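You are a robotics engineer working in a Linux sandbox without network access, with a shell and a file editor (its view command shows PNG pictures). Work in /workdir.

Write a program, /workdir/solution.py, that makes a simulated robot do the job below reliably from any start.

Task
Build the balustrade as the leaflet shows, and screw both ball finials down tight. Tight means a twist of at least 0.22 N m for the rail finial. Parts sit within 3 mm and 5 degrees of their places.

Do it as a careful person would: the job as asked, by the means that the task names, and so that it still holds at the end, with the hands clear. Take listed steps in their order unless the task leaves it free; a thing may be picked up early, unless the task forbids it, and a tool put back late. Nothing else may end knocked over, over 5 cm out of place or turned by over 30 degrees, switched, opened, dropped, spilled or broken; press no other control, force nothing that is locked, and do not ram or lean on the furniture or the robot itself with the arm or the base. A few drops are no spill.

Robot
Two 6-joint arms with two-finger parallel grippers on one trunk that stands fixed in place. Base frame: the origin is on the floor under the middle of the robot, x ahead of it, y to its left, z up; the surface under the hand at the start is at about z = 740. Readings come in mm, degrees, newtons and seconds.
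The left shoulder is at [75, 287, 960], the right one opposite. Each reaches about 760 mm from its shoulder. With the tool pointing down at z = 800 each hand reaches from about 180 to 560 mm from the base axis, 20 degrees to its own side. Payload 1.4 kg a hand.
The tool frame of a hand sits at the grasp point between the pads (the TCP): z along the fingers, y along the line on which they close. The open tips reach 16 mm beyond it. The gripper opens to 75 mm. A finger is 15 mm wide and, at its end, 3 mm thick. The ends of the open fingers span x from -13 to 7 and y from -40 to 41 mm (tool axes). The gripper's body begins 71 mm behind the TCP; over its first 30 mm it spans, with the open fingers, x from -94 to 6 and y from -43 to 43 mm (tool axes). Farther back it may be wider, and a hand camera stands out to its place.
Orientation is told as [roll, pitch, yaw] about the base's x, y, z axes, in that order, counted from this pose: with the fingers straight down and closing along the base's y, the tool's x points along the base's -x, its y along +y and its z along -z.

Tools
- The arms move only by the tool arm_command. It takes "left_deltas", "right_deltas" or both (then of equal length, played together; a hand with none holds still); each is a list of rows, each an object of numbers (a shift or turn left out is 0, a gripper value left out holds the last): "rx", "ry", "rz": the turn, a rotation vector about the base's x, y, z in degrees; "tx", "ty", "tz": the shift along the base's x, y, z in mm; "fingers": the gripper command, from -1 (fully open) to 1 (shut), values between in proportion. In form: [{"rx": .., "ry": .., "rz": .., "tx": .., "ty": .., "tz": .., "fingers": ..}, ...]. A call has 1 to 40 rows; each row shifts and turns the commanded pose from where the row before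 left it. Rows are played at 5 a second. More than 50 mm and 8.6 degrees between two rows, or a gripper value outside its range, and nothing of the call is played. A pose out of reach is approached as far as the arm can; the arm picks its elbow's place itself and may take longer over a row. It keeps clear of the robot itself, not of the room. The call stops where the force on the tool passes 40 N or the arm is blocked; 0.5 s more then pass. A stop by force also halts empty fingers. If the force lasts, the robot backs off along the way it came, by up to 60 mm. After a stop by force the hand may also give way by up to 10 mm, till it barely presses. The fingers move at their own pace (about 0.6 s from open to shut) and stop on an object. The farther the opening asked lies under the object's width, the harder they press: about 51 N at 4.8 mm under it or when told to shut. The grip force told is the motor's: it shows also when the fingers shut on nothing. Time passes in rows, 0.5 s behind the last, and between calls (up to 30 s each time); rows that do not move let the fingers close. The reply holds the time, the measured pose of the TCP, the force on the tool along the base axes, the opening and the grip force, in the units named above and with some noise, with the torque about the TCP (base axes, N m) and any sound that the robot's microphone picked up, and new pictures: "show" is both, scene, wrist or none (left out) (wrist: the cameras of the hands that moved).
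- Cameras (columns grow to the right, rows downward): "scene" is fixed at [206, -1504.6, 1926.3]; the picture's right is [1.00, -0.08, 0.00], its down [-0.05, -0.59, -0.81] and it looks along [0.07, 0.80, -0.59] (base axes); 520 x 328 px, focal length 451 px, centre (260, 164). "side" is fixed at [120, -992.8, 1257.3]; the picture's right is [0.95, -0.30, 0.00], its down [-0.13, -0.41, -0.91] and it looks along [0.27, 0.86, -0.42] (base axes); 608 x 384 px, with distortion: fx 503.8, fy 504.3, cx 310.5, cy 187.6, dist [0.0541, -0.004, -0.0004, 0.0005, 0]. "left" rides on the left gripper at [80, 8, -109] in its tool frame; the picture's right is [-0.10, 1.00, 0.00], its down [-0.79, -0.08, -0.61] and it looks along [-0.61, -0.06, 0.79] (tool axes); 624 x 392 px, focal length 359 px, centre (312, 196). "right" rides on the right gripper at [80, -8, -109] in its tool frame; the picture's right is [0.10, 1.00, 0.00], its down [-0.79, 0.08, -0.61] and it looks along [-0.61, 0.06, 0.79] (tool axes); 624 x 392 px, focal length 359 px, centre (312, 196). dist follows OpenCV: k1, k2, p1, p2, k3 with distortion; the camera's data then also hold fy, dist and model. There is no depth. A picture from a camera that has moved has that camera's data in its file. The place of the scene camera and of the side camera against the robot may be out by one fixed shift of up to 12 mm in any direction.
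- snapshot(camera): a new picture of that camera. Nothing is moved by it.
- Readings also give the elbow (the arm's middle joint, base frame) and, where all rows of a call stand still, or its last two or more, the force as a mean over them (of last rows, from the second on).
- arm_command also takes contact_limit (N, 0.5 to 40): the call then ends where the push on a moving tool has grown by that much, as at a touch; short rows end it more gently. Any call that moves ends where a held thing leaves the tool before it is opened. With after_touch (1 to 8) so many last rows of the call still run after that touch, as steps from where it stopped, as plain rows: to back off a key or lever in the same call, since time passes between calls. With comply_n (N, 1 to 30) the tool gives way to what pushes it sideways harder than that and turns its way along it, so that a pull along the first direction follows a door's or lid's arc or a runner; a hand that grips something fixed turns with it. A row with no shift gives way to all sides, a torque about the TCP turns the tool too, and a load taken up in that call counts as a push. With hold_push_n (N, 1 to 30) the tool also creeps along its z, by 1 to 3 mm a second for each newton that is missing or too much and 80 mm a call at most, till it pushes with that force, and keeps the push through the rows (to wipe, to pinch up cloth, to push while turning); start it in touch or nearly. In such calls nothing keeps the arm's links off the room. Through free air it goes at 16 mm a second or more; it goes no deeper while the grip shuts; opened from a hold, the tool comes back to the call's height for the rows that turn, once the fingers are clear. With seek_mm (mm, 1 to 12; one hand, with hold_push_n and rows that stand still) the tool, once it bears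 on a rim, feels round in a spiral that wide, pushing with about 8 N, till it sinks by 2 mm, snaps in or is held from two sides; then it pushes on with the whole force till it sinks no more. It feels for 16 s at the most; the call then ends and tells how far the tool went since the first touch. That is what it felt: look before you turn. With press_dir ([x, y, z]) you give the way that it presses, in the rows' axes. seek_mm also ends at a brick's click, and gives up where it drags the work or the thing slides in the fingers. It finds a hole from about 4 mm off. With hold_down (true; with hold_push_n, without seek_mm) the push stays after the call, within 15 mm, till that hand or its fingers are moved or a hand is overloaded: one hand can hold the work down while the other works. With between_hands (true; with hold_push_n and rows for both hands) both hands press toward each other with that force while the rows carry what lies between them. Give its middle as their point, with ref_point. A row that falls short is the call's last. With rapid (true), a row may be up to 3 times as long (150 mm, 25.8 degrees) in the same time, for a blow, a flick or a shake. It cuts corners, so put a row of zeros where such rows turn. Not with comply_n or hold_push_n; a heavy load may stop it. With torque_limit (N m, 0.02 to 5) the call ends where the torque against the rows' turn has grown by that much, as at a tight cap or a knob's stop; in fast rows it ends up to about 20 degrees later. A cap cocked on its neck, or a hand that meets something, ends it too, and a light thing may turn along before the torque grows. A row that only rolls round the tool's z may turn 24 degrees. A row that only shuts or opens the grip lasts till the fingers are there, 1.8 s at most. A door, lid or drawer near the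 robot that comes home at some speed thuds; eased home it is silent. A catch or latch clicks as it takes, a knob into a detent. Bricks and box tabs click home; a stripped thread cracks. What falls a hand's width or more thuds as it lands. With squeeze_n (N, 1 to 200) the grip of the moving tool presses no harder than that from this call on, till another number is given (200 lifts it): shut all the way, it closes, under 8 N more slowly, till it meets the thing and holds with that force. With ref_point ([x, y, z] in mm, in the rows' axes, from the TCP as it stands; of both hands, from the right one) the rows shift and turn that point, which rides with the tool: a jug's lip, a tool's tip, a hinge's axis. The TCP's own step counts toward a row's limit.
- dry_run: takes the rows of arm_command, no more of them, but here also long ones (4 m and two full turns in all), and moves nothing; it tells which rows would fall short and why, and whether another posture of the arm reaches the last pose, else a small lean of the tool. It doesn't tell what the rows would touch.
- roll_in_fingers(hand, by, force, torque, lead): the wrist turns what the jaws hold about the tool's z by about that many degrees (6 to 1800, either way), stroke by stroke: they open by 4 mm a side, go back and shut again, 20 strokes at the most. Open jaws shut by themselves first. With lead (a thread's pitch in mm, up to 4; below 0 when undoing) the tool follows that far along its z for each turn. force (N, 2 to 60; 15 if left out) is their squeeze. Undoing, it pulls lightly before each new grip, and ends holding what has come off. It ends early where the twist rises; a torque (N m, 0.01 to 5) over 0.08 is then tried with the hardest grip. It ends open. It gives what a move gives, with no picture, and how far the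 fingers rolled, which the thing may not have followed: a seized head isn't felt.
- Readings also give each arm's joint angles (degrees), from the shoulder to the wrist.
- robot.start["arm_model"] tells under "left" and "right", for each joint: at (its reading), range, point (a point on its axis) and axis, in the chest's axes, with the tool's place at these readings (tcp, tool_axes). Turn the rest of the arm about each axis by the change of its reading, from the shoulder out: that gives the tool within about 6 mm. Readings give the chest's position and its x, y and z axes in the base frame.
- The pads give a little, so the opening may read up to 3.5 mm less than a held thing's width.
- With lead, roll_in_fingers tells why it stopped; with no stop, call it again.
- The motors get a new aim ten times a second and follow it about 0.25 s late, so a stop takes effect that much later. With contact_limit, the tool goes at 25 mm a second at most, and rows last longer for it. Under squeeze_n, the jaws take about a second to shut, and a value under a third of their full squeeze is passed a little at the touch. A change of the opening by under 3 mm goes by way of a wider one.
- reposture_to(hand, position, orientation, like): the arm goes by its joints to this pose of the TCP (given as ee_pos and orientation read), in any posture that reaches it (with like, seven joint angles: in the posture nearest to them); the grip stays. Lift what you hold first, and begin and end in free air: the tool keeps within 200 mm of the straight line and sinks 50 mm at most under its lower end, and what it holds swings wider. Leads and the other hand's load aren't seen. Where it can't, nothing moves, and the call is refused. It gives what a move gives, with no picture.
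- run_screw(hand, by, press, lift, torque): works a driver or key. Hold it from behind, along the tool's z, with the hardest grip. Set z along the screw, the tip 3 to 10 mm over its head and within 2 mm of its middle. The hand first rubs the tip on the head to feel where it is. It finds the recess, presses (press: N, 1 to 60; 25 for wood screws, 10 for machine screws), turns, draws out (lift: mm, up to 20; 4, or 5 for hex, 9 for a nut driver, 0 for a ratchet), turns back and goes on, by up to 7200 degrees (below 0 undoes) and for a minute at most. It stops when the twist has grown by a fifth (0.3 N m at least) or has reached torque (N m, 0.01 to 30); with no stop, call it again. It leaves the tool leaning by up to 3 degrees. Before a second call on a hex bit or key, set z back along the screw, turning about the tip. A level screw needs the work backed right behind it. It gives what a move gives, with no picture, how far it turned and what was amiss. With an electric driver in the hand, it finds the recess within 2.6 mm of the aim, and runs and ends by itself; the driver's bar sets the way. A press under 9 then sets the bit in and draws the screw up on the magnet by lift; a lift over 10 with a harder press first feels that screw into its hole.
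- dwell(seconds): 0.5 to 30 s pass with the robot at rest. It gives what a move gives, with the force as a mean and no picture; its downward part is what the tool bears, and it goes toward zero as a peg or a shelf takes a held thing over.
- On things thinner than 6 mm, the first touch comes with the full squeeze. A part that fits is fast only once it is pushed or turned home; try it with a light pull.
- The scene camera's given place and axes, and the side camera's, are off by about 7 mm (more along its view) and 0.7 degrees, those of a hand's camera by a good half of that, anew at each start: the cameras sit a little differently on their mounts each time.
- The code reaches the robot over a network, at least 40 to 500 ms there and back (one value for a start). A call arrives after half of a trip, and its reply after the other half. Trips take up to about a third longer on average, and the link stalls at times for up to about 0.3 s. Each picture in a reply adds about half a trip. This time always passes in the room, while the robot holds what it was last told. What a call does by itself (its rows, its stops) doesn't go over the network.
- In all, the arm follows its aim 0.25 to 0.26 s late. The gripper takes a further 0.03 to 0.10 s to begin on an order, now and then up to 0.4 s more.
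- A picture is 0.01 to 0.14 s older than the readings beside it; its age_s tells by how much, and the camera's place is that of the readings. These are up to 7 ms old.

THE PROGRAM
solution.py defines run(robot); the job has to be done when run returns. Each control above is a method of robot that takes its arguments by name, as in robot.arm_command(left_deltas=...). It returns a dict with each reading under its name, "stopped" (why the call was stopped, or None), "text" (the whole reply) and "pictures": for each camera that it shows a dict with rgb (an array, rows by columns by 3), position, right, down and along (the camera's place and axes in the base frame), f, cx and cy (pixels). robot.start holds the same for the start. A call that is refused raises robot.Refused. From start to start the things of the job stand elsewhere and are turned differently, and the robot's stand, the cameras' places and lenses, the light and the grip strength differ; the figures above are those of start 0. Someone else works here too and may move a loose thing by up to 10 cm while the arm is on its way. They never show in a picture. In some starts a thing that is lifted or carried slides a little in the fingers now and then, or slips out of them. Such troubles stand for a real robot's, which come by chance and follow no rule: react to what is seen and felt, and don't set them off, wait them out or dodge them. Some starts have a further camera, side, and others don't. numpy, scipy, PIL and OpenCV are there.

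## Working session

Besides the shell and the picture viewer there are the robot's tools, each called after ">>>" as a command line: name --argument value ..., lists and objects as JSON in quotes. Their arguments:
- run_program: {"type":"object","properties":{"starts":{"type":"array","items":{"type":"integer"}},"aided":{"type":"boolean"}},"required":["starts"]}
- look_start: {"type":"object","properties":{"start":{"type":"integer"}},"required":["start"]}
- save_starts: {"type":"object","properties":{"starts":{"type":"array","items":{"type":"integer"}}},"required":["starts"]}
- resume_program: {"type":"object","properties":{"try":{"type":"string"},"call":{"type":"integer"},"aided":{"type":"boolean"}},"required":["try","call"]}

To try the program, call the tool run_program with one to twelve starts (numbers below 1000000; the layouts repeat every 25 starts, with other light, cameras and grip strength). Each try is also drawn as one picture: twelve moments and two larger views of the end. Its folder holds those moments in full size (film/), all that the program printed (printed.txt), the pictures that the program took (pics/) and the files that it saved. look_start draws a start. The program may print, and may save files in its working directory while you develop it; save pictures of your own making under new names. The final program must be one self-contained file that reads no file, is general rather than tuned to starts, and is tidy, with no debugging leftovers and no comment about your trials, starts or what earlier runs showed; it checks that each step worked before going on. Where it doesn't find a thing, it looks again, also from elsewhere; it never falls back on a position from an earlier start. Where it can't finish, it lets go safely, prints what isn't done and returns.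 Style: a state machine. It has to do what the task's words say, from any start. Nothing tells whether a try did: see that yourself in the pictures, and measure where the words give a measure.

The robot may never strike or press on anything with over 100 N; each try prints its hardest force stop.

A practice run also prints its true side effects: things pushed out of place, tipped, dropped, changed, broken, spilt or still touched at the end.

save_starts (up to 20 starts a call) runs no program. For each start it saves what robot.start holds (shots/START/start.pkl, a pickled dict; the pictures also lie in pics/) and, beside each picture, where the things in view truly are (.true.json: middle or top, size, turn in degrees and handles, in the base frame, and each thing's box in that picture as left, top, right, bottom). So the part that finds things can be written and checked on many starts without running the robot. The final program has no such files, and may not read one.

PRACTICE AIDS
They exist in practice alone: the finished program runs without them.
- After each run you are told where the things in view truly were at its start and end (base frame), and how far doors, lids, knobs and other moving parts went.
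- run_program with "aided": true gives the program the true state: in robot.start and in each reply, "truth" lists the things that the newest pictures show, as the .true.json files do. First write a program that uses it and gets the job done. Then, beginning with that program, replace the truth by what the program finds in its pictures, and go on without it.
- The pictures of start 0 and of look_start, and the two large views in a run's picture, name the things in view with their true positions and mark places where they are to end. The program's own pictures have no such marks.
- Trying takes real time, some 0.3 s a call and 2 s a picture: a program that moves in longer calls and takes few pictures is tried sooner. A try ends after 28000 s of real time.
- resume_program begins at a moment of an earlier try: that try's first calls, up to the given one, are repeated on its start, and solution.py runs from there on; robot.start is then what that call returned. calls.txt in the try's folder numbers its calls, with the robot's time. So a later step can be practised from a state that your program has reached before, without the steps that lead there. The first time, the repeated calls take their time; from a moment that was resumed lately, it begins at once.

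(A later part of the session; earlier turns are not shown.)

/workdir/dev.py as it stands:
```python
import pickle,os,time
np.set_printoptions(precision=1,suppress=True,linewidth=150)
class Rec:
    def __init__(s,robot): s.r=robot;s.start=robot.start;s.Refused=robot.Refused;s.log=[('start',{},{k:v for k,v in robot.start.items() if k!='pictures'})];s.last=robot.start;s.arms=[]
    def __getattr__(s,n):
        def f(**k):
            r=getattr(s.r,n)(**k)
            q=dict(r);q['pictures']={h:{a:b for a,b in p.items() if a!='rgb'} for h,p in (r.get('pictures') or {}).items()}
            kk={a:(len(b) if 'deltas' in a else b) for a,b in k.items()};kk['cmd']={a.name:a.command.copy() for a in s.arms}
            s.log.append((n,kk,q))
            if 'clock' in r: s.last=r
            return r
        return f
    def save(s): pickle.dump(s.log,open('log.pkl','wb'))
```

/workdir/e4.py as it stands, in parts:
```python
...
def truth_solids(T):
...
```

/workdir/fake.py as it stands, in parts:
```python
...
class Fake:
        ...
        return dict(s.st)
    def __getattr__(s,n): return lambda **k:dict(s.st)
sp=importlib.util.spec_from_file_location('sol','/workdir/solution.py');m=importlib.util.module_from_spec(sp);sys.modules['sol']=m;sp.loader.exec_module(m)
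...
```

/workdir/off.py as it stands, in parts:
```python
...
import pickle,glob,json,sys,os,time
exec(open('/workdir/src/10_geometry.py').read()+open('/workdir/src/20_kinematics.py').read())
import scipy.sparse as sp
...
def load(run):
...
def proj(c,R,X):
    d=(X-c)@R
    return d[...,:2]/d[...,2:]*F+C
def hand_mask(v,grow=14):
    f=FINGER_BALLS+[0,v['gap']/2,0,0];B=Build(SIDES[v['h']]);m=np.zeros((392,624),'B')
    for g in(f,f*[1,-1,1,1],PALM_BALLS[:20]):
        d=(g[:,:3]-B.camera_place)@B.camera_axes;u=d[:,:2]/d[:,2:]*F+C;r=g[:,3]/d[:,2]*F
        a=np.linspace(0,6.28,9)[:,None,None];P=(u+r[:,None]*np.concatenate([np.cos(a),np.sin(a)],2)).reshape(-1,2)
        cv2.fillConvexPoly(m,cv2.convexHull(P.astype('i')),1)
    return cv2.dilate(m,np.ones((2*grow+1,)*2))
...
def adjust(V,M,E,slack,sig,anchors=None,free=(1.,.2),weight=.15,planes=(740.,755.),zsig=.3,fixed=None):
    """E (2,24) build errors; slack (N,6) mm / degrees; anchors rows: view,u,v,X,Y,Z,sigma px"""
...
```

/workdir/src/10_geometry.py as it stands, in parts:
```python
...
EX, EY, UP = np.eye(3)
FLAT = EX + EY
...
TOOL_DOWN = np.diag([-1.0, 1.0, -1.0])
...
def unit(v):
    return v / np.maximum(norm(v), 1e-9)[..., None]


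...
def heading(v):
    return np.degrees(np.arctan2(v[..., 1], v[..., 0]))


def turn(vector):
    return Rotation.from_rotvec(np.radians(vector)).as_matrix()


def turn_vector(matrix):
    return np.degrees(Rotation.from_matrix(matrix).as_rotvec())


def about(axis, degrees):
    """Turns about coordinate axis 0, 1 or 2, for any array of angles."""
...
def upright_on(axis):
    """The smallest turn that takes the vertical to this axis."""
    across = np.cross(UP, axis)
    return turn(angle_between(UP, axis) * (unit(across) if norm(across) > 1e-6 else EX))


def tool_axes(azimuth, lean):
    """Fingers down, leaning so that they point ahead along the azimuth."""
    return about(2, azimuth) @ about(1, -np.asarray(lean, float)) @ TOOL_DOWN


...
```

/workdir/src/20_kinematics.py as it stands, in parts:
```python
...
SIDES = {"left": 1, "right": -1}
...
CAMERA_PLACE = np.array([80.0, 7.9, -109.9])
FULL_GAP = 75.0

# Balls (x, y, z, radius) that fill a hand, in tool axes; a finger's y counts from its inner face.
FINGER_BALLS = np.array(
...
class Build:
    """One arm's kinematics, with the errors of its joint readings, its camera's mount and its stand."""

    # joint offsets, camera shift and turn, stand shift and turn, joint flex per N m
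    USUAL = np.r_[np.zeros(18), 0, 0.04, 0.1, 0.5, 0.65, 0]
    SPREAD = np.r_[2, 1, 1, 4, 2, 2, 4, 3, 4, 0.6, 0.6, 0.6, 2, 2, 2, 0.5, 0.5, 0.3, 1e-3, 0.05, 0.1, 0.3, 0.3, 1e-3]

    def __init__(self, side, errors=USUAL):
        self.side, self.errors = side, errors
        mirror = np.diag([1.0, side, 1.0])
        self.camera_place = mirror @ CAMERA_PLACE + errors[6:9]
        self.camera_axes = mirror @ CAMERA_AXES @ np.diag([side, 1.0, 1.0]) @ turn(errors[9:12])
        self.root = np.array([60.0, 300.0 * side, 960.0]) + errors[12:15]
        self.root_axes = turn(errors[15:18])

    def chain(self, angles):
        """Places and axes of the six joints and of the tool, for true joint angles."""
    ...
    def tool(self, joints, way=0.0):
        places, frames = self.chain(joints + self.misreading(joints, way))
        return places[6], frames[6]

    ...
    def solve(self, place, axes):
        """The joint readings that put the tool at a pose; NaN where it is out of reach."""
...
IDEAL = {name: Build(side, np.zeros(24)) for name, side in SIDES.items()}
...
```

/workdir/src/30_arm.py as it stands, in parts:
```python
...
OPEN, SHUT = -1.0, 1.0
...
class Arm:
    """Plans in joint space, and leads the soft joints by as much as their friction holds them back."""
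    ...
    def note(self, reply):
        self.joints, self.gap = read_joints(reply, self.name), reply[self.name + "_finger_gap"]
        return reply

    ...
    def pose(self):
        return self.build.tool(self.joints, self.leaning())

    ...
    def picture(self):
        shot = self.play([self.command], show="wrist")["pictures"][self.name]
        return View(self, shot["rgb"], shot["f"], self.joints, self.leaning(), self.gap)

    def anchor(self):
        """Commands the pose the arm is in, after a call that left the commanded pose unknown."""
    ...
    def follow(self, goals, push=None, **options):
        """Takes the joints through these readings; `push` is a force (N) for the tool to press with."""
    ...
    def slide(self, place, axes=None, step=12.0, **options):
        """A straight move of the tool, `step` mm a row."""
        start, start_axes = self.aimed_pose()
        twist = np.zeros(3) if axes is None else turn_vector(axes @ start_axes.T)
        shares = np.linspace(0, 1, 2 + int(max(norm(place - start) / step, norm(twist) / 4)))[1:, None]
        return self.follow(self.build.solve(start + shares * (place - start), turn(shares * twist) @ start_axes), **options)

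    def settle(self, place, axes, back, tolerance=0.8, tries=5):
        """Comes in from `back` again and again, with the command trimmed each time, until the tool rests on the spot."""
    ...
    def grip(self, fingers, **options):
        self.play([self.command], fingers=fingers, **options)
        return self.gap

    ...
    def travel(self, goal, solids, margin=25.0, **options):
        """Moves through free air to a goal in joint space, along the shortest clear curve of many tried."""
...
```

View /workdir/v/a.png

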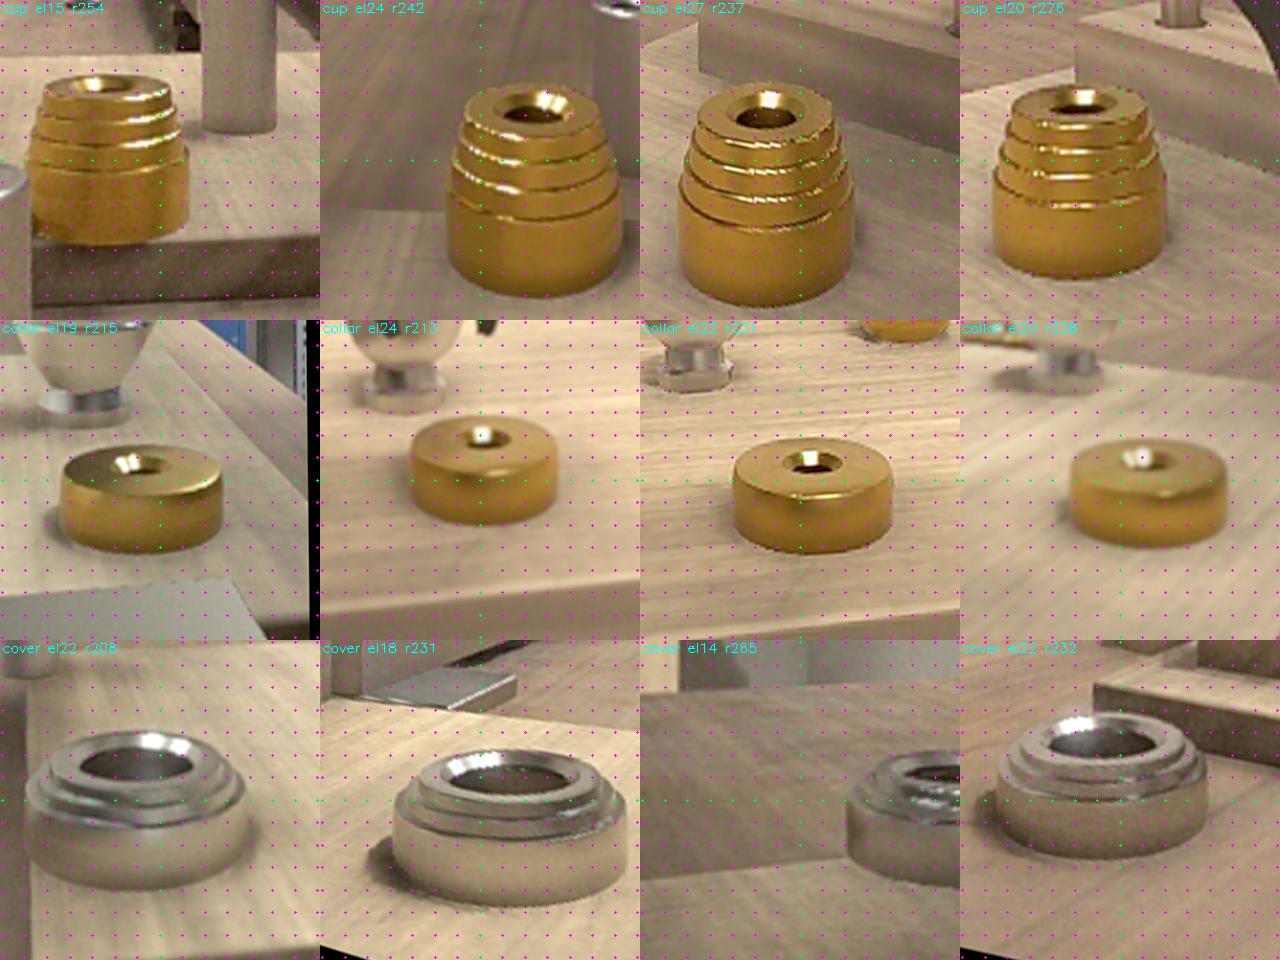

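```bash
cd /workdir; cat > scene.py <<'E'
from off import *
from prof import world
KIND={'post foot cover':'cover','plain baluster':'rod','baluster sleeve':'sleeve','baluster cup':'cup','baluster bead':'bead','slim urn':'urn','top rail':'rail','finial collar':'collar','rail finial':'finial','balustrade base':'base'}
sph=lambda R,zc,z:[(np.sqrt(max(R*R-(x-zc)**2,0)),x) for x in z]
PROF=dict(cover=[(25,-9),(25,2),(22.5,2),(22.5,5.5),(19.5,5.5),(19.5,9)],sleeve=[(11.5,-23),(11.5,23)],cup=[(19,-15),(19,-1),(18,-1),(18,4.3),(16.7,4.3),(16.7,9.6),(15,9.6),(15,15)],
 bead=sph(19.5,0,[-16.5,-13,-8,-3,3,8,13,16.5]),urn=[(13.5,-31),(13.5,-27.5),(11,-22),(15.5,-17),(20,-9),(22.7,-3),(23,5),(21.5,12),(18.5,17.5),(14,22),(14,31)],
 collar=[(17.5,-6),(17.5,6)],finial=[(12,-23),(12,-18),(8.5,-17),(8.5,-10.2)]+sph(17.7,5.3,[-6,-1,5.3,11,16,20,22.3,23]),rod=[(6,-82),(6,82)])
def rings(kind,p,axis=UP,n=24):
    a=np.linspace(0,2*np.pi,n,endpoint=False);P=np.array(PROF[kind])
    return p+np.stack([P[:,:1]*np.cos(a),P[:,:1]*np.sin(a),P[:,1:]+0*a],-1).reshape(-1,3)@upright_on(axis).T
def regauge(d,w,t):
    """turn the calibrated world by w degrees about z and shift it by t"""
    A=about(2,w);E=d['E'].copy()
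    for a,s in enumerate((1,-1)):
        r=np.array([60,300.*s,960]);E[a,12:15]=A@(r+E[a,12:15])+t-r;E[a,15:18]=turn_vector(A@turn(E[a,15:18]))
    return E,np.c_[d['slack'][:,:3]@A.T,d['slack'][:,3:]@A.T]
def mosaic(d,z,S=1.,O=(0,-750),size=(900,1550),I=None):
    c,R=d['o']['pose'];st=[]
    for i,v in enumerate(d['V']):
        if d['o']['n'][i]<100 or c[i][2]<1000 or R[i][2,2]>-.6: continue
        H=K@R[i].T@(np.array([[S,0,O[0]],[0,S,O[1]],[0,0,z]])-np.outer(c[i],[0,0,1]));im=cv2.imread(v['file'])
        w=cv2.warpPerspective(np.dstack([im,255-255*hand_mask(v,4)]),H,size,flags=cv2.WARP_INVERSE_MAP|cv2.INTER_LINEAR)
        yy,xx=np.ogrid[:size[1],:size[0]];w[(H[2,0]*xx+H[2,1]*yy+H[2,2])<30]=0;st.append(np.where(w[...,3:]==255,np.maximum(w[...,:3],1),0))
    st=np.sort(np.array(st),0);n=(st>0).sum(0);return np.take_along_axis(st,(len(st)-1-n//2)[None],0)[0]
if __name__=='__main__':
  for f in sorted(glob.glob('lab/*.ba')):
    d=pickle.load(open(f,'rb'));n=int(f.split('start')[1][:-3]);c,R=d['o']['pose'];B=[]
    for i in(0,1):
        for t in json.load(open(f"shots/{n}/pics/000_{d['V'][i]['h']}.true.json"))['things']:
            k=KIND[t['name']]
            if 'box' in t and k in PROF and t['tilt']<2: B.append((i,rings(k,np.array(t['centre'])),np.array(t['box'])-.5,k))
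    def res(x):
        A=about(2,x[0]);out=[]
        for i,P,b,k in B:
            u=proj(A@c[i]+[x[1],x[2],0],A@R[i],P);out.append(np.r_[u.min(0),u.max(0)]-b)
        return np.array(out)
    r=res([0,0,0]);b=np.array([x[2] for x in B]);ok=np.tile(abs(r[:,2:]-r[:,:2])<.1*(b[:,2:]-b[:,:2]),2)&(b>0)&(b<[622,390,622,390])
    x=least_squares(lambda x:res(x)[ok],[0,0,0],loss='soft_l1').x;ok=(abs(res(x))<3)&(b>0)&(b<[622,390,622,390]);o=least_squares(lambda x:res(x)[ok],x,loss='soft_l1',f_scale=.7);x=o.x
    d['gauge']=x;print(n,x,ok.sum(),'rms %.2f'%o.fun.std(),'sd',np.sqrt(np.diag(np.linalg.inv(o.jac.T@o.jac)))*.7)
    d['E0']=d['E'];d['E'],d['slack']=regauge(d,x[0],[x[1],x[2],0]);A=about(2,x[0]);d['o']['pose']=(c@A.T+[x[1],x[2],0],A@R);d['o']['P']=d['o']['P']@A[:2,:2].T+x[1:]
    pickle.dump(d,open(f[:-2]+'an','wb'))
E
python3 scene.py; python3 - <<'E'
from scene import *
D=[pickle.load(open(f,'rb')) for f in sorted(glob.glob('lab/*.an'))]
E=np.array([d['E'] for d in D]);E[:,:,0]+=E[:,:,17];E[:,:,17]=0
print(E.mean(0));print(E.std(0));print('L-R',(E[:,0]-E[:,1]).std(0)[12:18])
d=pickle.load(open('lab/010_start2.an','rb'));m=mosaic(d,755.,O=(150,-620),size=(700,1150));cv2.imwrite('v/a.png',(255*(m.transpose(1,0,2)/255)**.7).astype('B'))
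E
```

```text
0 [-2.27 15.86  1.15] 29 rms 0.81 sd [0.07 0.33 0.7 ]
1 [ 0.71 -5.18  0.29] 36 rms 0.88 sd [0.04 0.21 0.39]
10 [-0.29  9.77  1.1 ] 38 rms 0.82 sd [0.05 0.22 0.42]
11 [-1.8   3.01  2.13] 32 rms 0.53 sd [0.05 0.26 0.43]
12 [ 0.04 -4.65 -0.54] 36 rms 0.76 sd [0.04 0.24 0.39]
2 [0.39 3.08 1.25] 38 rms 0.75 sd [0.06 0.23 0.52]
3 [ 1.   -1.99  1.05] 32 rms 0.78 sd [0.06 0.26 0.44]
4 [1.09 0.99 1.8 ] 45 rms 0.77 sd [0.04 0.23 0.41]
5 [-1.23  5.94  1.32] 31 rms 0.80 sd [0.05 0.27 0.49]
6 [ 0.57 -6.07 -2.22] 32 rms 0.96 sd [0.11 0.58 0.69]
7 [0.68 9.16 0.62] 45 rms 0.74 sd [0.05 0.22 0.39]
8 [ 0.64 -5.36 -0.78] 43 rms 0.79 sd [0.04 0.24 0.41]
9 [-2.01  7.25  3.26] 14 rms 0.73 sd [0.07 0.42 0.67]
13 [ 3.91 -4.57 -6.95] 28 rms 0.90 sd [0.06 0.28 0.52]
14 [-0.8  -7.4   3.03] 34 rms 0.82 sd [0.05 0.46 0.35]
15 [-0.14 14.48 -1.65] 16 rms 1.01 sd [0.05 0.25 0.59]
16 [-1.29 -3.65  1.55] 35 rms 0.60 sd [0.04 0.27 0.34]
17 [ 0.79 -6.99  2.31] 33 rms 0.83 sd [0.05 0.31 0.44]
18 [ 0.88 -0.34  3.33] 30 rms 1.02 sd [0.05 0.26 0.54]
19 [0.52 3.28 1.16] 34 rms 0.88 sd [0.06 0.55 0.43]
20 [ 0.19  5.98 -4.02] 43 rms 1.04 sd [0.04 0.22 0.37]
21 [-1.3  12.76  4.88] 32 rms 1.29 sd [0.06 0.38 0.66]
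22 [0.37 4.98 0.65] 19 rms 1.02 sd [0.08 0.45 0.71]
23 [ 1.24 -5.9   0.71] 26 rms 0.94 sd [0.07 0.28 0.53]
24 [-1.53 -4.37  3.63] 29 rms 1.14 sd [0.06 0.27 0.58]
[[ 0.04 -0.01  0.15 -0.15 -0.2   0.72  0.07  0.05  0.68 -0.    0.06 -0.04  1.52  0.34 -1.67  0.01 -0.84  0.    0.    0.04  0.08  0.37  0.62  0.  ]
 [ 0.02  0.22  0.07  0.01 -0.03  0.71 -0.3  -0.13  0.54 -0.08  0.09  0.01  1.66  1.22 -2.   -0.01 -1.05  0.    0.    0.04  0.08  0.37  0.62  0.  ]]
[[ 0.36  0.36  0.26  2.79  1.31  2.02  2.89  1.86  4.35  0.18  0.22  0.19 11.93  2.37  1.47  0.17  0.38  0.    0.    0.01  0.02  0.07  0.05  0.  ]
 [ 0.46  0.27  0.29  1.77  1.51  1.64  2.87  2.23  3.77  0.25  0.27  0.27  7.56  2.44  1.3   0.1   0.31  0.    0.    0.    0.02  0.06  0.08  0.  ]]
L-R [14.22  2.87  2.04  0.18  0.45  0.  ]
```

View /workdir/v/a.png

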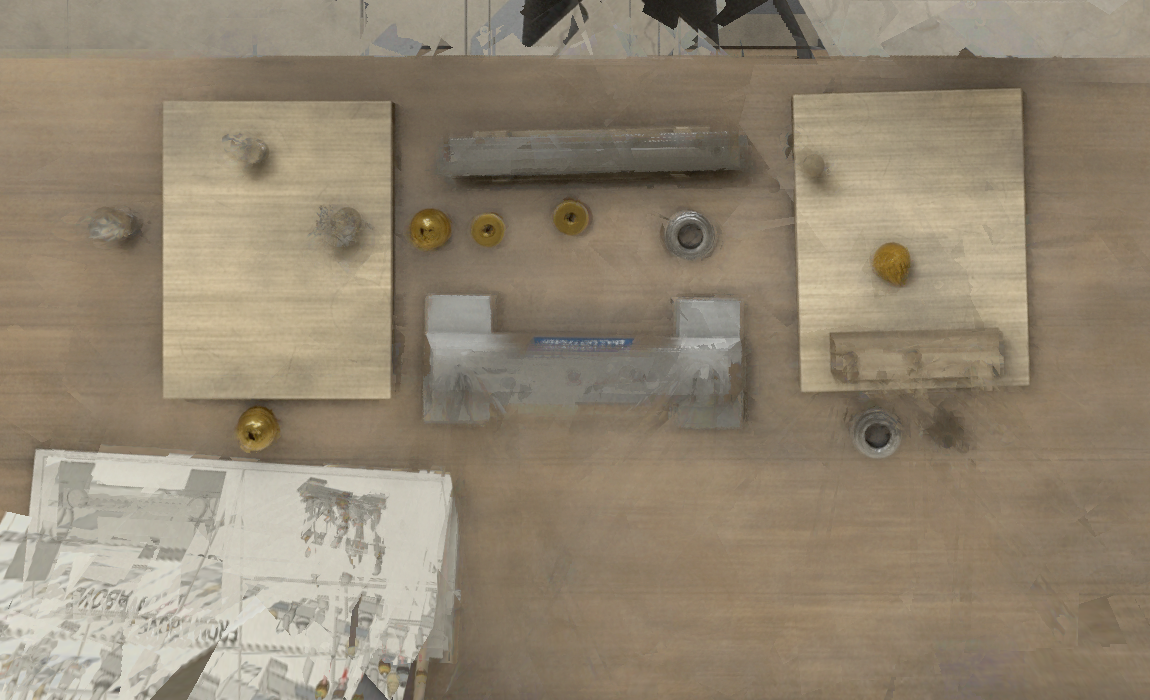

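```bash
cd /workdir; python3 - <<'E'
from scene import *
D=[pickle.load(open(f,'rb')) for f in sorted(glob.glob('lab/*.an'))]
E=np.array([d['E'] for d in D]);E[:,:,0]+=E[:,:,17];E[:,:,17]=0
for a in(0,1):
    X=np.c_[E[:,a,:5],np.ones(25)];co=np.linalg.lstsq(X,E[:,a,12:17],rcond=None)[0];print(co.T);print('res',(E[:,a,12:17]-X@co).std(0))
# TCP error at a few poses
for a,s in enumerate((1,-1)):
    for p in([300,140*s,990],[400,0,800],[400,300*s,800],[450,0,950]):
        q=IDEAL['left' if s>0 else 'right'].solve(np.array(p,float),TOOL_DOWN);e=np.array([Build(s,x).tool(q)[0]-p for x in E[:,a]]);print(p,e.mean(0),e.std(0))
print(np.corrcoef(E[:,0,16],E[:,1,16])[0,1], E[:6,:,:6])
E
```

```text
[[-2.97  0.37  3.98  4.16 -1.05  1.45]
 [-8.44  0.43 -1.71 -0.06 -3.23  0.28]
 [-0.08  0.73  0.1  -0.5   0.06 -1.74]
 [ 0.25 -0.08  0.04  0.01 -0.03 -0.02]
 [-0.01 -0.87 -0.6   0.02  0.02 -0.75]]
res [0.84 1.55 0.47 0.1  0.09]
[[ 1.25 -0.1   4.46  4.29  0.38  1.31]
 [-5.06  0.94 -0.01  0.09 -2.9   1.01]
 [-1.08  0.17  0.95 -0.68 -0.09 -2.09]
 [-0.13 -0.04 -0.   -0.02 -0.07  0.  ]
 [-0.33 -1.01 -0.41 -0.01 -0.06 -0.79]]
res [0.5  1.06 0.49 0.07 0.11]
[300, 140, 990] [-0.29  0.15 -1.2 ] [1.81 5.85 0.68]
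[400, 0, 800] [ 0.92  1.83 -2.1 ] [2.5  7.48 0.7 ]
[400, 300, 800] [ 0.24 -0.54 -0.  ] [0.96 0.6  0.71]
[450, 0, 950] [nan nan nan] [nan nan nan]
[300, -140, 990] [-0.3  -0.14 -1.55] [1.23 3.26 0.75]
[400, 0, 800] [ 1.06 -2.1  -2.78] [1.79 4.95 0.77]
[400, -300, 800] [ 0.17  0.69 -0.16] [0.6  0.71 0.45]
[450, 0, 950] [nan nan nan] [nan nan nan]
0.18035397046883678 [[[ 0.13  0.46 -0.22  6.61  0.52  0.12]
  [-0.33  0.19  0.34  0.29  0.91  2.94]]

 [[-0.47 -0.1  -0.47 -1.92  1.24  3.  ]
  [-0.37  0.89  0.03 -0.65  1.26  2.36]]

 [[ 0.17  0.34  0.6   1.66 -1.51  0.78]
  [-0.42  0.19  0.32  1.23  1.71  0.98]]

 [[ 0.37  0.59  0.27  2.3  -1.28 -0.84]
  [-0.06  0.5  -0.35 -1.38  0.3   0.82]]

 [[ 0.21  0.17  0.41 -1.99 -0.63  1.01]
  [-0.18  0.08 -0.26 -1.13  0.68 -1.77]]

 [[-0.21 -0.13  0.21 -0.39  0.35  3.6 ]
  [ 0.13 -0.01  0.03  0.83 -0.49  0.56]]]
```

```bash
cd /workdir; python3 - <<'E'
from scene import *
D=[pickle.load(open(f,'rb')) for f in sorted(glob.glob('lab/*.an'))]
E=np.array([d['E'] for d in D]);Bs=[[Build(s,x) for x in E[:,a]] for a,s in enumerate((1,-1))]
def f(x):
    out=[]
    for a,s in enumerate((1,-1)):
        I=IDEAL['left' if s>0 else 'right'];q=x*[s,1,1,1,s,s];p=I.tool(q)[0];e=np.array([B.tool(q)[0]-p for B in Bs[a]]);out.append(e-e.mean(0))
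    return np.ravel(out)
x=least_squares(f,IDEAL['left'].solve(np.array([400,300,800.]),TOOL_DOWN)).x;print(x,IDEAL['left'].tool(x),f(x).reshape(-1,3).std(0))
for a,s in enumerate((1,-1)):
    q=x*[s,1,1,1,s,s];p=IDEAL['left' if s>0 else 'right'].tool(q)[0];print(np.mean([B.tool(q)[0]-p for B in Bs[a]],0))
print(IDEAL['left'].solve(np.array([400,300,800.]),TOOL_DOWN))
E
```

```text
[ -0.86  30.26  -7.69 -25.11  -1.87  -4.96] (array([429.11, 292.81, 907.34]), array([[-0.99,  0.1 ,  0.04],
       [ 0.1 ,  0.99, -0.03],
       [-0.05, -0.03, -1.  ]])) [0.7  0.65 0.39]
[-0.29 -0.46 -0.39]
[-0.34  0.63 -0.55]
[  0.    35.02  11.34 -46.36  -0.     0.  ]
```

```bash
cd /workdir; python3 - <<'E'
from scene import *
Q=np.array([0,30,-7,-23,0,0.])
for f in sorted(glob.glob('lab/*.an')):
    d=pickle.load(open(f,'rb'))
    for a,h in enumerate(SIDES):
        sh=Build(SIDES[h],d['E'][a]).tool(Q)[0]-IDEAL[h].tool(Q)[0];d['E'][a,12:15]=sh;d['E'][a,0]+=d['E'][a,17];d['E'][a,17]=0
    pickle.dump(d,open(f,'wb'))
s=open('src/20_kinematics.py').read()
a=s.index("    USUAL = np.r_");b=s.index("    def __init__(self, side")
s=s[:a]+'''    USUAL = np.r_[0, 0.05, 0.1, 0, 0, 0.5, np.zeros(10), -0.9, 0, 0, 0.04, 0.08, 0.37, 0.62, 0]
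    SPREAD = np.r_[0.45, 0.35, 0.3, 2.7, 1.6, 2, 3, 2.2, 4, 0.3, 0.3, 0.3, 0.8, 0.8, 0.6, 0.15, 0.3, 1e-3,
                   1e-3, 0.01, 0.02, 0.08, 0.08, 1e-3]

'''+s[b:]
s=s.replace('''        self.root = np.array([60.0, 300.0 * side, 960.0]) + errors[12:15]
        self.root_axes = turn(errors[15:18])
''','''        self.root, self.root_axes = np.array([60.0, 300.0 * side, 960.0]), np.eye(3)
        ideal = self.chain(TRUEST_POSE)[0][6]
        self.root_axes = turn(errors[15:18])
        self.root = self.root + ideal - self.tool(TRUEST_POSE)[0] + errors[12:15]
''').replace("FULL_GAP = 75.0\n","FULL_GAP = 75.0\nTRUEST_POSE = np.array([0.0, 30, -7, -23, 0, 0])            # where the tool's place is read without error\n")
open('src/20_kinematics.py','w').write(s)
E
cat > refit.py <<'E'
from scene import *
for f in sys.argv[1:]:
    d=pickle.load(open(f,'rb'));n=int(f.split('start')[1][:-3]);c,R=d['o']['pose'];A=[]
    for i in(0,1):
        for t in json.load(open(f"shots/{n}/pics/000_{d['V'][i]['h']}.true.json"))['things']:
            k=KIND[t['name']];p=np.array(t['centre'])
            if 'box' in t and k in PROF and t['tilt']<2:
                u=proj(c[i],R[i],rings(k,p));b=np.array(t['box'])-.5;r=np.r_[u.min(0),u.max(0)]-b
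                if abs(r).max()<4 and abs(r[:2]-r[2:]).max()<2.5 and b.min()>0: A.append([i,*(proj(c[i],R[i],p)-(r[:2]+r[2:])/2),*p,.7])
    d['E'],d['slack'],d['o']=adjust(d['V'],d['M'].astype(float),d['E'],d['slack'],[1,.5,.3],np.array(A),free=(.6,.15));d['A']=np.array(A)
    pickle.dump(d,open(f,'wb'));print(n,len(A),d['o']['ar'].std(0),d['E'][:,12:15].ravel())
E
export OPENBLAS_NUM_THREADS=1; python3 refit.py lab/00*.an lab/010*.an > lab/a.txt & python3 refit.py lab/011*.an; wait; cat lab/a.txt
cat > e5.py <<'E'
def run(robot):
    robot=Rec(robot)
    try: main(robot)
    finally: robot.save()
def main(robot):
    k=int(os.getcwd().split('start')[-1]);import glob
    E=pickle.load(open(glob.glob(f'/workdir/lab/*_start{k}.an')[0],'rb'))['E']
    L,R=robot.arms=[Arm(robot,h) for h in SIDES];L.other,R.other=R,L
    for A,e in zip((L,R),E): A.build=Build(A.build.side,e);A.anchor()
    T0=robot.last['truth'];S=truth_solids(T0)
    L.travel(np.array([70,-10,-10,-20,0,0.]),S)
    def say(tag,name):
        r=robot.last;print(tag,'t%.0f'%r['clock'],R.pose()[0],'lag',R.command-R.joints,'F',r['right_ft_force'],r['right_moment'],'gap',R.gap,[(t['centre'],t['yaw'],t['tilt']) for t in r['truth'] if name in t['name']][:1])
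    b=T0[0];B=about(2,b['yaw']);bc=np.array(b['centre'])*FLAT
    if k==15:
        f=np.array([t['centre'] for t in T0 if t['name']=='rail finial'][0]);p=f+5.3*UP;X=tool_axes(-50,0)
        R.travel(R.build.solve(p+70*UP,X),S,15);R.settle(p+25*UP,X,20*UP);R.slide(p,step=6,rest=1);R.grip(SHUT);say('grip','rail fin')
        R.slide(p+60*UP);s=bc+B@[126,0,0]+(949+28.3)*UP;X=tool_axes(0,0)
        R.travel(R.build.solve(s+30*UP,X),S[:4]);R.picture();print(R.settle(s+5*UP,X,15*UP));say('over','rail fin');R.picture()
        for dz in(-1,-4,-7): R.follow(R.build.solve(s+dz*UP,X)[None],rest=1);say('down','rail fin')
        R.picture()
        for it in range(7):
            r=R.note(robot.roll_in_fingers(hand='right',by=540,lead=1.25,torque=0.3));say('roll','rail fin');print('   ',[l for l in r['text'].split('\n') if not l.startswith(('left_','right_','chest','clock'))])
            if 'rose' in r['text'] or 'tight' in r['text']: break
        R.anchor();R.grip(OPEN);R.picture();R.slide(R.pose()[0]+35*UP)
        X=tool_axes(90,0);p=bc+772*UP+8*EY
        R.travel(R.build.solve(p+215*UP,X),S,15);R.slide(p+40*UP);R.slide(p,step=6,rest=1);say('at','base');R.grip(SHUT);say('grip','base')
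        R.slide(p+40*UP,step=5,rest=3);say('lift','base');R.picture()
        R.slide(p+40*UP+[60,30,0],tool_axes(55,0),step=6,rest=2);say('moved','base')
        R.slide(p+[60,30,-1],step=5,rest=2);say('down','base');R.grip(OPEN);R.slide(p+[60,30,150]);say('end','base')
    else:
        p=bc+B@[126,0,0]+830*UP;az=heading(p-R.build.root);X=tool_axes(az,50);back=-unit(X[:,2]*FLAT)
        R.travel(R.build.solve(p+60*back,X),S,15);R.slide(p,step=8,rest=1);R.grip(SHUT);say('grip','base')
        for d in(15,30,50,70): R.slide(p+d*EY,step=5,rest=1);say('drag y','base')
        R.slide(p+30*EY,step=5,rest=1);say('back y','base')
        for d in(20,40): R.slide(p+30*EY-d*EX,step=5,rest=1);say('drag x','base')
        for d in(10,20,30): R.slide(p+30*EY-40*EX,tool_axes(az+d,50),step=5,rest=1);say('turn','base')
        R.slide(p+30*EY-40*EX+25*UP,step=5,rest=1);say('lift','base');R.slide(p+30*EY-40*EX,step=5,rest=1)
        R.grip(OPEN);R.slide(R.pose()[0]+60*back);say('end','base')
E
sed -n '/^def truth_solids/,/^    return S/p' e4.py >> dev.py; cat src/10_geometry.py src/20_kinematics.py src/30_arm.py dev.py e5.py > solution.py; python3 fake.py 15 12 2>&1 | tail -3 | cut -c1-200
```

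```text
13 5 [0.33 0.16] [-0.46 -0.89 -0.39 -0.13  0.6   0.27]
14 3 [0.09 0.28] [ 0.21  0.18 -0.1  -0.18  0.24 -0.19]
15 2 [0.01 0.1 ] [-0.29  0.4   0.58  0.44  0.78  0.11]
16 8 [0.19 0.19] [-0.15  0.31  0.07  0.07 -0.93 -0.17]
17 7 [0.28 0.42] [-0.12  0.56 -0.51 -0.47 -0.15 -0.41]
18 5 [0.38 0.17] [ 0.31 -0.7  -0.12 -0.55  0.14 -0.15]
19 5 [0.51 0.35] [-0.   -0.11  0.03 -0.03  0.52 -0.22]
20 9 [0.35 0.57] [-0.43 -0.24  0.05 -0.12  1.08  0.04]
21 4 [0.63 0.83] [ 0.16 -1.49  0.62 -0.29  0.6  -0.34]
22 4 [0.3  0.06] [ 0.17 -0.49 -0.37 -0.26  0.5   0.13]
23 6 [0.32 0.27] [ 0.1  -0.42 -0.31 -0.32  0.82 -0.29]
24 4 [0.37 0.42] [-0.2  -0.35  0.03 -0.33 -0.22 -0.11]
0 4 [0.63 0.22] [-0.31 -0.29  1.26 -0.03 -0.91  0.26]
1 7 [0.29 0.43] [-0.14 -0.25 -0.47 -0.29  0.15  0.04]
10 6 [0.45 0.22] [-0.16 -0.54  0.17  0.05  0.04  0.06]
11 7 [0.19 0.11] [ 0.03 -0.56  0.26 -0.34  0.1  -0.04]
12 7 [0.35 0.33] [-0.27 -0.04 -0.24 -0.03  0.36 -0.13]
2 7 [0.36 0.26] [ 0.29 -0.78 -0.26  0.01  0.58 -0.63]
3 6 [0.27 0.32] [ 0.19 -0.27 -0.13 -0.64  0.17 -0.05]
4 9 [0.41 0.31] [-0.1   0.02 -0.39 -0.38  0.43  0.03]
5 6 [0.27 0.29] [-0.45  0.2   0.03  0.07  0.08 -0.38]
6 4 [0.49 0.24] [-0.21 -0.13 -0.4  -0.17  0.13 -0.56]
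7 9 [0.39 0.21] [-0.04 -0.5  -0.12  0.21  0.49  0.29]
8 9 [0.35 0.35] [-0.01 -0.72 -0.31  0.09 -0.06 -0.25]
9 3 [0.52 0.21] [-0.37  0.16  0.41  0.03  0.3  -0.13]
  File "/workdir/solution.py", line 343, in follow
    raise Trouble(f"the {self.name} arm cannot go that way")
sol.Trouble: the right arm cannot go that way
```

```bash
cd /workdir; sed -i 's/p+215\*UP,X),S,15)/p+165*UP,X),S,10)/; s/p+\[60,30,150\]/p+[60,30,40]/; s/p+40\*UP+\[60,30,0\],tool_axes(55,0)/p+40*UP+[45,0,0],tool_axes(75,0)/; s/p+\[60,30,-1\]/p+[45,0,-1]/; s/p+\[60,30,40\]/p+[45,0,40]/' e5.py; cat src/10_geometry.py src/20_kinematics.py src/30_arm.py dev.py e5.py > solution.py; sed -i "s/    def __getattr__(s,n): return lambda \*\*k:dict(s.st)/    def __getattr__(s,n): return lambda **k:dict(s.st)/" fake.py; python3 fake.py 15 12 2>&1 | grep -v "^roll\|^    \[\|^drag\|^turn" | tail -12 | cut -c1-200
```

```text
at t46 [394.8 -80.3 763.7] lag [-0. -0. -0.  0.  0. -0.] F [-0.7, -0.5, -0.5] [0.01, -0.03, 0.0] gap 75.0 [([400.0, -90.0, 844.0], -90.0, 0)]
grip t47 [394.8 -80.3 763.7] lag [-0. -0. -0.  0.  0. -0.] F [-0.7, -0.5, -0.5] [0.01, -0.03, 0.0] gap 75.0 [([400.0, -90.0, 844.0], -90.0, 0)]
lift t51 [401.3 -74.6 821.5] lag [-0. -0. -0.  0.  0. -0.] F [-0.7, -0.5, -0.5] [0.01, -0.03, 0.0] gap 75.0 [([400.0, -90.0, 844.0], -90.0, 0)]
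moved t54 [444.3 -81.5 810.9] lag [-0. -0. -0.  0.  0. -0.] F [-0.7, -0.5, -0.5] [0.01, -0.03, 0.0] gap 75.0 [([400.0, -90.0, 844.0], -90.0, 0)]
down t57 [441.2 -83.7 762.2] lag [-0. -0.  0. -0.  0. -0.] F [-0.7, -0.5, -0.5] [0.01, -0.03, 0.0] gap 75.0 [([400.0, -90.0, 844.0], -90.0, 0)]
end t60 [447.4 -79.2 822.4] lag [-0. -0.  0.  0.  0. -0.] F [-0.7, -0.5, -0.5] [0.01, -0.03, 0.0] gap 75.0 [([400.0, -90.0, 844.0], -90.0, 0)]
15 time 60.000000000000156 cpu 0.09114289283752441
grip t14 [396.6 -36.2 828.7] lag [-0.  0.  0. -0.  0. -0.] F [-0.6, 1.0, 0.1] [0.03, -0.05, 0.02] gap 75.0 [([524.0, -41.0, 844.0], -179.0, 0)]
back y t23 [398.5 -13.4 834.6] lag [-0.  0.  0. -0.  0. -0.] F [-0.6, 1.0, 0.1] [0.03, -0.05, 0.02] gap 75.0 [([524.0, -41.0, 844.0], -179.0, 0)]
lift t34 [362.9  -9.9 866. ] lag [-0.  0.  0. -0. -0. -0.] F [-0.6, 1.0, 0.1] [0.03, -0.05, 0.02] gap 75.0 [([524.0, -41.0, 844.0], -179.0, 0)]
end t39 [307.7 -51.4 827.9] lag [-0.  0.  0. -0.  0.  0.] F [-0.6, 1.0, 0.1] [0.03, -0.05, 0.02] gap 75.0 [([524.0, -41.0, 844.0], -179.0, 0)]
12 time 38.800000000000004 cpu 0.20176315307617188
```

>>> run_program --starts '[15,12]' --aided true

```text
start 15: the program ran to its end; ended at 296 s after 41 calls; force stops 0; side effects: none; picture: runs/012_start15/film.png
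truly, at the start (base frame, mm): balustrade base middle [400.0, -90.0, 844.0], turned -90.0 degrees; post foot cover middle [281.0, 239.0, 764.0], turned -119.0 degrees; post foot cover middle [391.0, 379.0, 749.0], turned 8.0 degrees; plain baluster middle [410.0, 275.0, 837.0], turned -90.0 degrees; plain baluster middle [410.0, 215.0, 837.0], turned -90.0 degrees; plain baluster middle [410.0, 155.0, 837.0], turned -90.0 degrees; baluster sleeve middle [215.0, 197.0, 778.0], turned -54.0 degrees; baluster cup middle [199.0, 362.0, 755.0], turned 50.0 degrees; baluster sleeve middle [310.0, 82.0, 763.0], turned -5.0 degrees; baluster bead middle [291.0, -282.0, 771.0], turned -46.0 degrees; baluster bead middle [219.0, -567.0, 756.0], turned 43.0 degrees; slim urn middle [288.0, -416.0, 786.0], turned -179.0 degrees; top rail middle [205.0, -95.0, 771.0], turned -94.0 degrees; finial collar middle [190.0, -325.0, 761.0], turned -90.0 degrees; finial collar middle [190.0, -395.0, 761.0], turned -90.0 degrees; rail finial middle [230.0, -501.0, 778.0], turned -97.0 degrees
truly, at the end (base frame, mm): balustrade base middle [432.0, -81.0, 844.0], turned -104.0 degrees; post foot cover middle [281.0, 239.0, 764.0], turned -119.0 degrees; post foot cover middle [391.0, 379.0, 749.0], turned 8.0 degrees; plain baluster middle [410.0, 275.0, 837.0], turned -90.0 degrees; plain baluster middle [410.0, 215.0, 837.0], turned -90.0 degrees; plain baluster middle [410.0, 155.0, 837.0], turned -90.0 degrees; baluster sleeve middle [215.0, 197.0, 778.0], turned -54.0 degrees; baluster cup middle [199.0, 362.0, 755.0], turned 50.0 degrees; baluster sleeve middle [310.0, 82.0, 763.0], turned -5.0 degrees; baluster bead middle [291.0, -282.0, 771.0], turned -46.0 degrees;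 baluster bead middle [219.0, -567.0, 756.0], turned 43.0 degrees; slim urn middle [288.0, -416.0, 786.0], turned -179.0 degrees; top rail middle [205.0, -95.0, 771.0], turned -94.0 degrees; finial collar middle [190.0, -325.0, 761.0], turned -90.0 degrees; finial collar middle [190.0, -395.0, 761.0], turned -90.0 degrees; rail finial middle [401.0, -202.0, 970.0], turned 173.0 degrees
  ['fingers rolled: 112.0', 'strokes: 5', 'stopped: the arm has no room for the strokes']
roll t103 [ 401.6 -218.3  948.6] lag [  6.1  13.8 -24.9  10.6   0.3 104.5] F [2.6, 1.3, -0.3] [-0.07, 0.05, 0.03] gap 30.9 [([400.0, -216.0, 970.0], -159.0, 0)]
    ['fingers rolled: 3.0', 'strokes: 3', 'stopped: the arm has no room for the strokes']
roll t133 [ 401.4 -217.4  935.3] lag [  6.   12.8 -26.7  12.9   0.4 103.3] F [3.1, -0.8, -0.2] [-0.02, -0.06, 0.1] gap 29.2 [([401.0, -216.0, 970.0], -159.0, 0)]
    ['fingers rolled: 3.0', 'strokes: 3', 'stopped: the arm has no room for the strokes']
roll t162 [ 402.1 -217.   928.9] lag [  6.5  13.8 -29.7  16.4  -0.6 104.3] F [4.2, 0.2, 2.9] [-0.03, 0.2, 0.09] gap 28.1 [([400.0, -216.0, 970.0], -162.0, 0)]
    ['fingers rolled: 3.0', 'strokes: 3', 'stopped: the arm has no room for the strokes']
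roll t197 [ 404.  -215.   929.3] lag [  6.5  13.8 -29.8  17.   -1.3 104.3] F [3.6, 1.3, 2.2] [-0.03, 0.11, 0.04] gap 28.3 [([401.0, -216.0, 970.0], -164.0, 0)]
    ['fingers rolled: 3.0', 'strokes: 3', 'stopped: the arm has no room for the strokes']
roll t233 [ 405.1 -213.8  929.3] lag [  6.8  14.4 -30.8  18.4  -2.3 104.5] F [2.4, 1.0, 0.5] [-0.1, 0.07, 0.02] gap 28.3 [([401.0, -216.0, 970.0], -165.0, 0)]
    ['fingers rolled: 3.0', 'strokes: 3', 'stopped: the arm has no room for the strokes']
roll t265 [ 405.7 -211.8  929.5] lag [  7.1  14.2 -30.8  18.6  -3.6 104.5] F [2.2, 0.9, 2.0] [-0.05, 0.06, -0.02] gap 28.3 [([401.0, -217.0, 970.0], -167.0, 0)]
    ['fingers rolled: 3.0', 'strokes: 3', 'stopped: the arm has no room for the strokes']
at t283 [402.1 -82.7 776.6] lag [ 0.4  1.6  0.4 -0.7 -0.7  0.5] F [0.3, -0.5, 1.2] [0.03, 0.06, -0.04] gap 74.5 [([401.0, -92.0, 844.0], -90.0, 0)]
grip t284 [401.  -82.2 776.2] lag [ 0.3  1.5  0.4 -0.8 -0.8  0.5] F [-1.1, -1.4, 3.4] [0.14, 0.33, -0.07] gap 54.0 [([401.0, -92.0, 844.0], -90.0, 0)]
lift t288 [399.7 -83.6 779.7] lag [ 0.3 -4.  -3.7  6.4 -1.  -0. ] F [-4.3, -4.7, -20.6] [0.07, -0.56, -0.03] gap 54.0 [([400.0, -92.0, 845.0], -89.0, 0)]
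moved t291 [434.6 -75.2 779.6] lag [-1.5 -2.3 -3.2  4.6 -1.7 -0.9] F [-8.2, -1.3, -12.6] [-0.51, -0.6, 0.18] gap 54.0 [([434.0, -81.0, 846.0], -104.0, 1)]
down t294 [436.4 -73.2 775.9] lag [-1.8  1.1  1.2 -2.2 -0.7 -0.1] F [-4.8, 4.6, 6.8] [-0.14, -1.26, 0.29] gap 54.0 [([432.0, -81.0, 844.0], -104.0, 0)]
end t296 [444.9 -81.2 804.5] lag [-0.3 -2.4 -0.1  0.7 -0.9 -0.2] F [-0.7, 0.0, -1.3] [0.06, 0.0, 0.0] gap 75.0 [([432.0, -81.0, 844.0], -104.0, 0)]

start 12: the program crashed; ended at 37 s after 18 calls; force stops 0; side effects: bal base is still touched; picture: runs/012_start12/film.png
truly, at the start (base frame, mm): balustrade base middle [524.0, -41.0, 844.0], turned -179.0 degrees; post foot cover middle [526.0, 286.0, 757.0], turned 34.0 degrees; post foot cover middle [335.0, 233.0, 764.0], turned -82.0 degrees; plain baluster middle [463.0, 265.0, 837.0], turned -91.0 degrees; plain baluster middle [462.0, 205.0, 837.0], turned -91.0 degrees; plain baluster middle [461.0, 145.0, 837.0], turned -91.0 degrees; baluster sleeve middle [218.0, 341.0, 763.0], turned -39.0 degrees; baluster cup middle [345.0, 372.0, 755.0], turned 151.0 degrees; baluster sleeve middle [335.0, 60.0, 763.0], turned -99.0 degrees; baluster bead middle [274.0, -469.0, 771.0], turned -90.0 degrees; baluster bead middle [444.0, -497.0, 771.0], turned -31.0 degrees; slim urn middle [296.0, -287.0, 786.0], turned -30.0 degrees; top rail middle [260.0, -90.0, 771.0], turned -90.0 degrees; finial collar middle [329.0, -205.0, 746.0], turned 137.0 degrees; finial collar middle [413.0, -170.0, 746.0], turned 90.0 degrees; rail finial middle [349.0, -418.0, 778.0], turned 14.0 degrees
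truly, at the end (base frame, mm): balustrade base middle [510.0, -20.0, 844.0], turned 175.0 degrees; post foot cover middle [526.0, 286.0, 757.0], turned 34.0 degrees; post foot cover middle [335.0, 233.0, 764.0], turned -82.0 degrees; plain baluster middle [463.0, 265.0, 837.0], turned -91.0 degrees; plain baluster middle [462.0, 205.0, 837.0], turned -91.0 degrees; plain baluster middle [461.0, 145.0, 837.0], turned -91.0 degrees; baluster sleeve middle [218.0, 341.0, 763.0], turned -39.0 degrees; baluster cup middle [345.0, 372.0, 755.0], turned 151.0 degrees; baluster sleeve middle [335.0, 60.0, 763.0], turned -99.0 degrees; baluster bead middle [274.0, -469.0, 771.0], turned -90.0 degrees; baluster bead middle [444.0, -497.0, 771.0], turned -31.0 degrees; slim urn middle [296.0, -287.0, 786.0], turned -30.0 degrees; top rail middle [260.0, -90.0, 771.0], turned -90.0 degrees; finial collar middle [329.0, -205.0, 746.0], turned 137.0 degrees; finial collar middle [413.0, -170.0, 746.0], turned 90.0 degrees; rail finial middle [349.0, -418.0, 778.0], turned 14.0 degrees
3  1.9 -2.  -1.5  5.3 -5.8] F [-8.2, -8.1, 4.8] [-0.7, -1.34, -0.02] gap 43.4 [([538.0, -27.0, 844.0], 175.0, 0)]
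drag y t23 [408.9  -8.4 830.1] lag [ 0.9  2.1 -2.1 -2.3  6.9 -5.8] F [-5.2, -8.0, 5.0] [-0.72, -1.08, 0.01] gap 42.6 [([541.0, -20.0, 844.0], 172.0, 0)]
back y t25 [409.9 -20.  833.4] lag [-1.  -1.2  1.4 -0.2  5.7 -5.7] F [2.7, 5.7, 0.2] [-1.56, -0.71, -0.25] gap 41.5 [([540.0, -28.0, 849.0], 173.0, 4)]
drag x t27 [403.2 -32.9 832.6] lag [ 1.2 -1.9  1.4  0.9  5.  -8.9] F [9.9, 3.1, -3.9] [-1.42, -0.67, 0.18] gap 40.8 [([533.0, -33.0, 847.0], 177.0, 2)]
drag x t29 [386.1 -38.7 831.2] lag [ 1.6 -2.1  1.5  0.3  6.3 -9.1] F [10.1, 2.0, -4.1] [-1.45, -0.49, 0.14] gap 40.7 [([516.0, -33.0, 845.0], -180.0, 1)]
turn t30 [384.8 -40.8 830.3] lag [ 0.   0.1 -0.5  0.7 11.4 -5.4] F [-3.6, -2.7, 2.5] [-1.12, -1.35, -0.35] gap 40.2 [([515.0, -32.0, 844.0], -180.0, 0)]
turn t32 [384.4 -41.  830.8] lag [ 0.3  1.2 -1.5  1.  10.6 -5.5] F [-4.5, -5.8, 2.3] [-0.92, -1.36, -0.27] gap 39.4 [([516.0, -30.0, 844.0], 180.0, 0)]
turn t33 [380.4 -32.3 833.3] lag [ 1.4  1.5 -1.2  1.4  6.2  1.6] F [0.3, -6.5, 1.6] [0.11, 0.42, -0.14] gap 23.8 [([516.0, -24.0, 844.0], 177.0, 0)]
Traceback (most recent call last):
  File "solution.py", line 475, in run
    try: main(robot)
         ~~~~^^^^^^^
  File "solution.py", line 510, in main
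    R.slide(p+30*EY-40*EX+25*UP,step=5,rest=1);say('lift','base');R.slide(p+30*EY-40*EX,step=5,rest=1)
    ~~~~~~~^^^^^^^^^^^^^^^^^^^^^^^^^^^^^^^^^^^
  File "solution.py", line 357, in slide
    return self.follow(self.build.solve(start + shares * (place - start), turn(shares * twist) @ start_axes), **options)
           ~~~~~~~~~~~^^^^^^^^^^^^^^^^^^^^^^^^^^^^^^^^^^^^^^^^^^^^^^^^^^^^^^^^^^^^^^^^^^^^^^^^^^^^^^^^^^^^^^^^^^^^^^^^^^
  File "solution.py", line 350, in follow
    return self.play(np.clip(commands, JOINT_LOW - [0, 0, 6, 0, 0, 0], JOINT_HIGH), **options)
           ~~~~~~~~~^^^^^^^^^^^^^^^^^^^^^^^^^^^^^^^^^^^^^^^^^^^^^^^^^^^^^^^^^^^^^^^^^^^^^^^^^^
  File "solution.py", line 337, in play
    raise Trouble(f"the {self.name} arm was held up: {reply['stopped'] or 'out of reach'}")
<run_path>.Trouble: the right arm was held up: stopped in row 6 (right hand): the held thing left the tool; the commanded pose is now the measured one
```

```bash
cd /workdir; cat runs/012_start15/printed.txt | cut -c1-420 | head -16
```

```text
grip t15 [ 229.6 -501.2  783.1] lag [-0.3  0.8  0.6 -0.6 -0.8  0.6] F [1.2, 0.8, 3.4] [0.04, 0.02, -0.02] gap 33.6 [([229.0, -501.0, 778.0], -97.0, 0)]
[ 0.4 -0.  -1.6]
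over t33 [ 400.4 -216.   980.7] lag [ 0.6 -2.1  0.7 -0.5  0.7 -1.1] F [6.4, 1.8, 0.5] [-0.09, 0.04, 0.05] gap 33.6 [([401.0, -216.0, 974.0], -50.0, 2)]
down t35 [ 399.7 -215.   976.7] lag [ 0.4 -1.8  0.8 -0.7  0.7 -0.8] F [5.5, 2.1, 2.5] [-0.38, 0.28, 0.04] gap 33.6 [([400.0, -215.0, 970.0], -51.0, 0)]
down t36 [ 399.8 -215.   976.5] lag [ 0.4 -1.5  1.1 -0.9  0.7 -0.8] F [5.7, 1.5, 4.5] [-0.44, 0.28, 0.04] gap 33.6 [([400.0, -215.0, 970.0], -51.0, 0)]
down t37 [ 399.6 -214.9  976.3] lag [ 0.4 -1.1  1.3 -1.1  0.7 -0.8] F [6.1, 1.9, 3.8] [-0.41, 0.27, 0.05] gap 33.6 [([400.0, -215.0, 970.0], -51.0, 0)]
roll t73 [ 402.9 -211.9  966.9] lag [  6.   10.5 -16.8   5.   -0.   88.5] F [1.6, 1.2, -0.2] [-0.05, -0.21, 0.04] gap 33.6 [([401.0, -215.0, 970.0], -157.0, 0)]
    ['fingers rolled: 112.0', 'strokes: 5', 'stopped: the arm has no room for the strokes']
roll t103 [ 401.6 -218.3  948.6] lag [  6.1  13.8 -24.9  10.6   0.3 104.5] F [2.6, 1.3, -0.3] [-0.07, 0.05, 0.03] gap 30.9 [([400.0, -216.0, 970.0], -159.0, 0)]
    ['fingers rolled: 3.0', 'strokes: 3', 'stopped: the arm has no room for the strokes']
roll t133 [ 401.4 -217.4  935.3] lag [  6.   12.8 -26.7  12.9   0.4 103.3] F [3.1, -0.8, -0.2] [-0.02, -0.06, 0.1] gap 29.2 [([401.0, -216.0, 970.0], -159.0, 0)]
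    ['fingers rolled: 3.0', 'strokes: 3', 'stopped: the arm has no room for the strokes']
roll t162 [ 402.1 -217.   928.9] lag [  6.5  13.8 -29.7  16.4  -0.6 104.3] F [4.2, 0.2, 2.9] [-0.03, 0.2, 0.09] gap 28.1 [([400.0, -216.0, 970.0], -162.0, 0)]
    ['fingers rolled: 3.0', 'strokes: 3', 'stopped: the arm has no room for the strokes']
roll t197 [ 404.  -215.   929.3] lag [  6.5  13.8 -29.8  17.   -1.3 104.3] F [3.6, 1.3, 2.2] [-0.03, 0.11, 0.04] gap 28.3 [([401.0, -216.0, 970.0], -164.0, 0)]
    ['fingers rolled: 3.0', 'strokes: 3', 'stopped: the arm has no room for the strokes']
```

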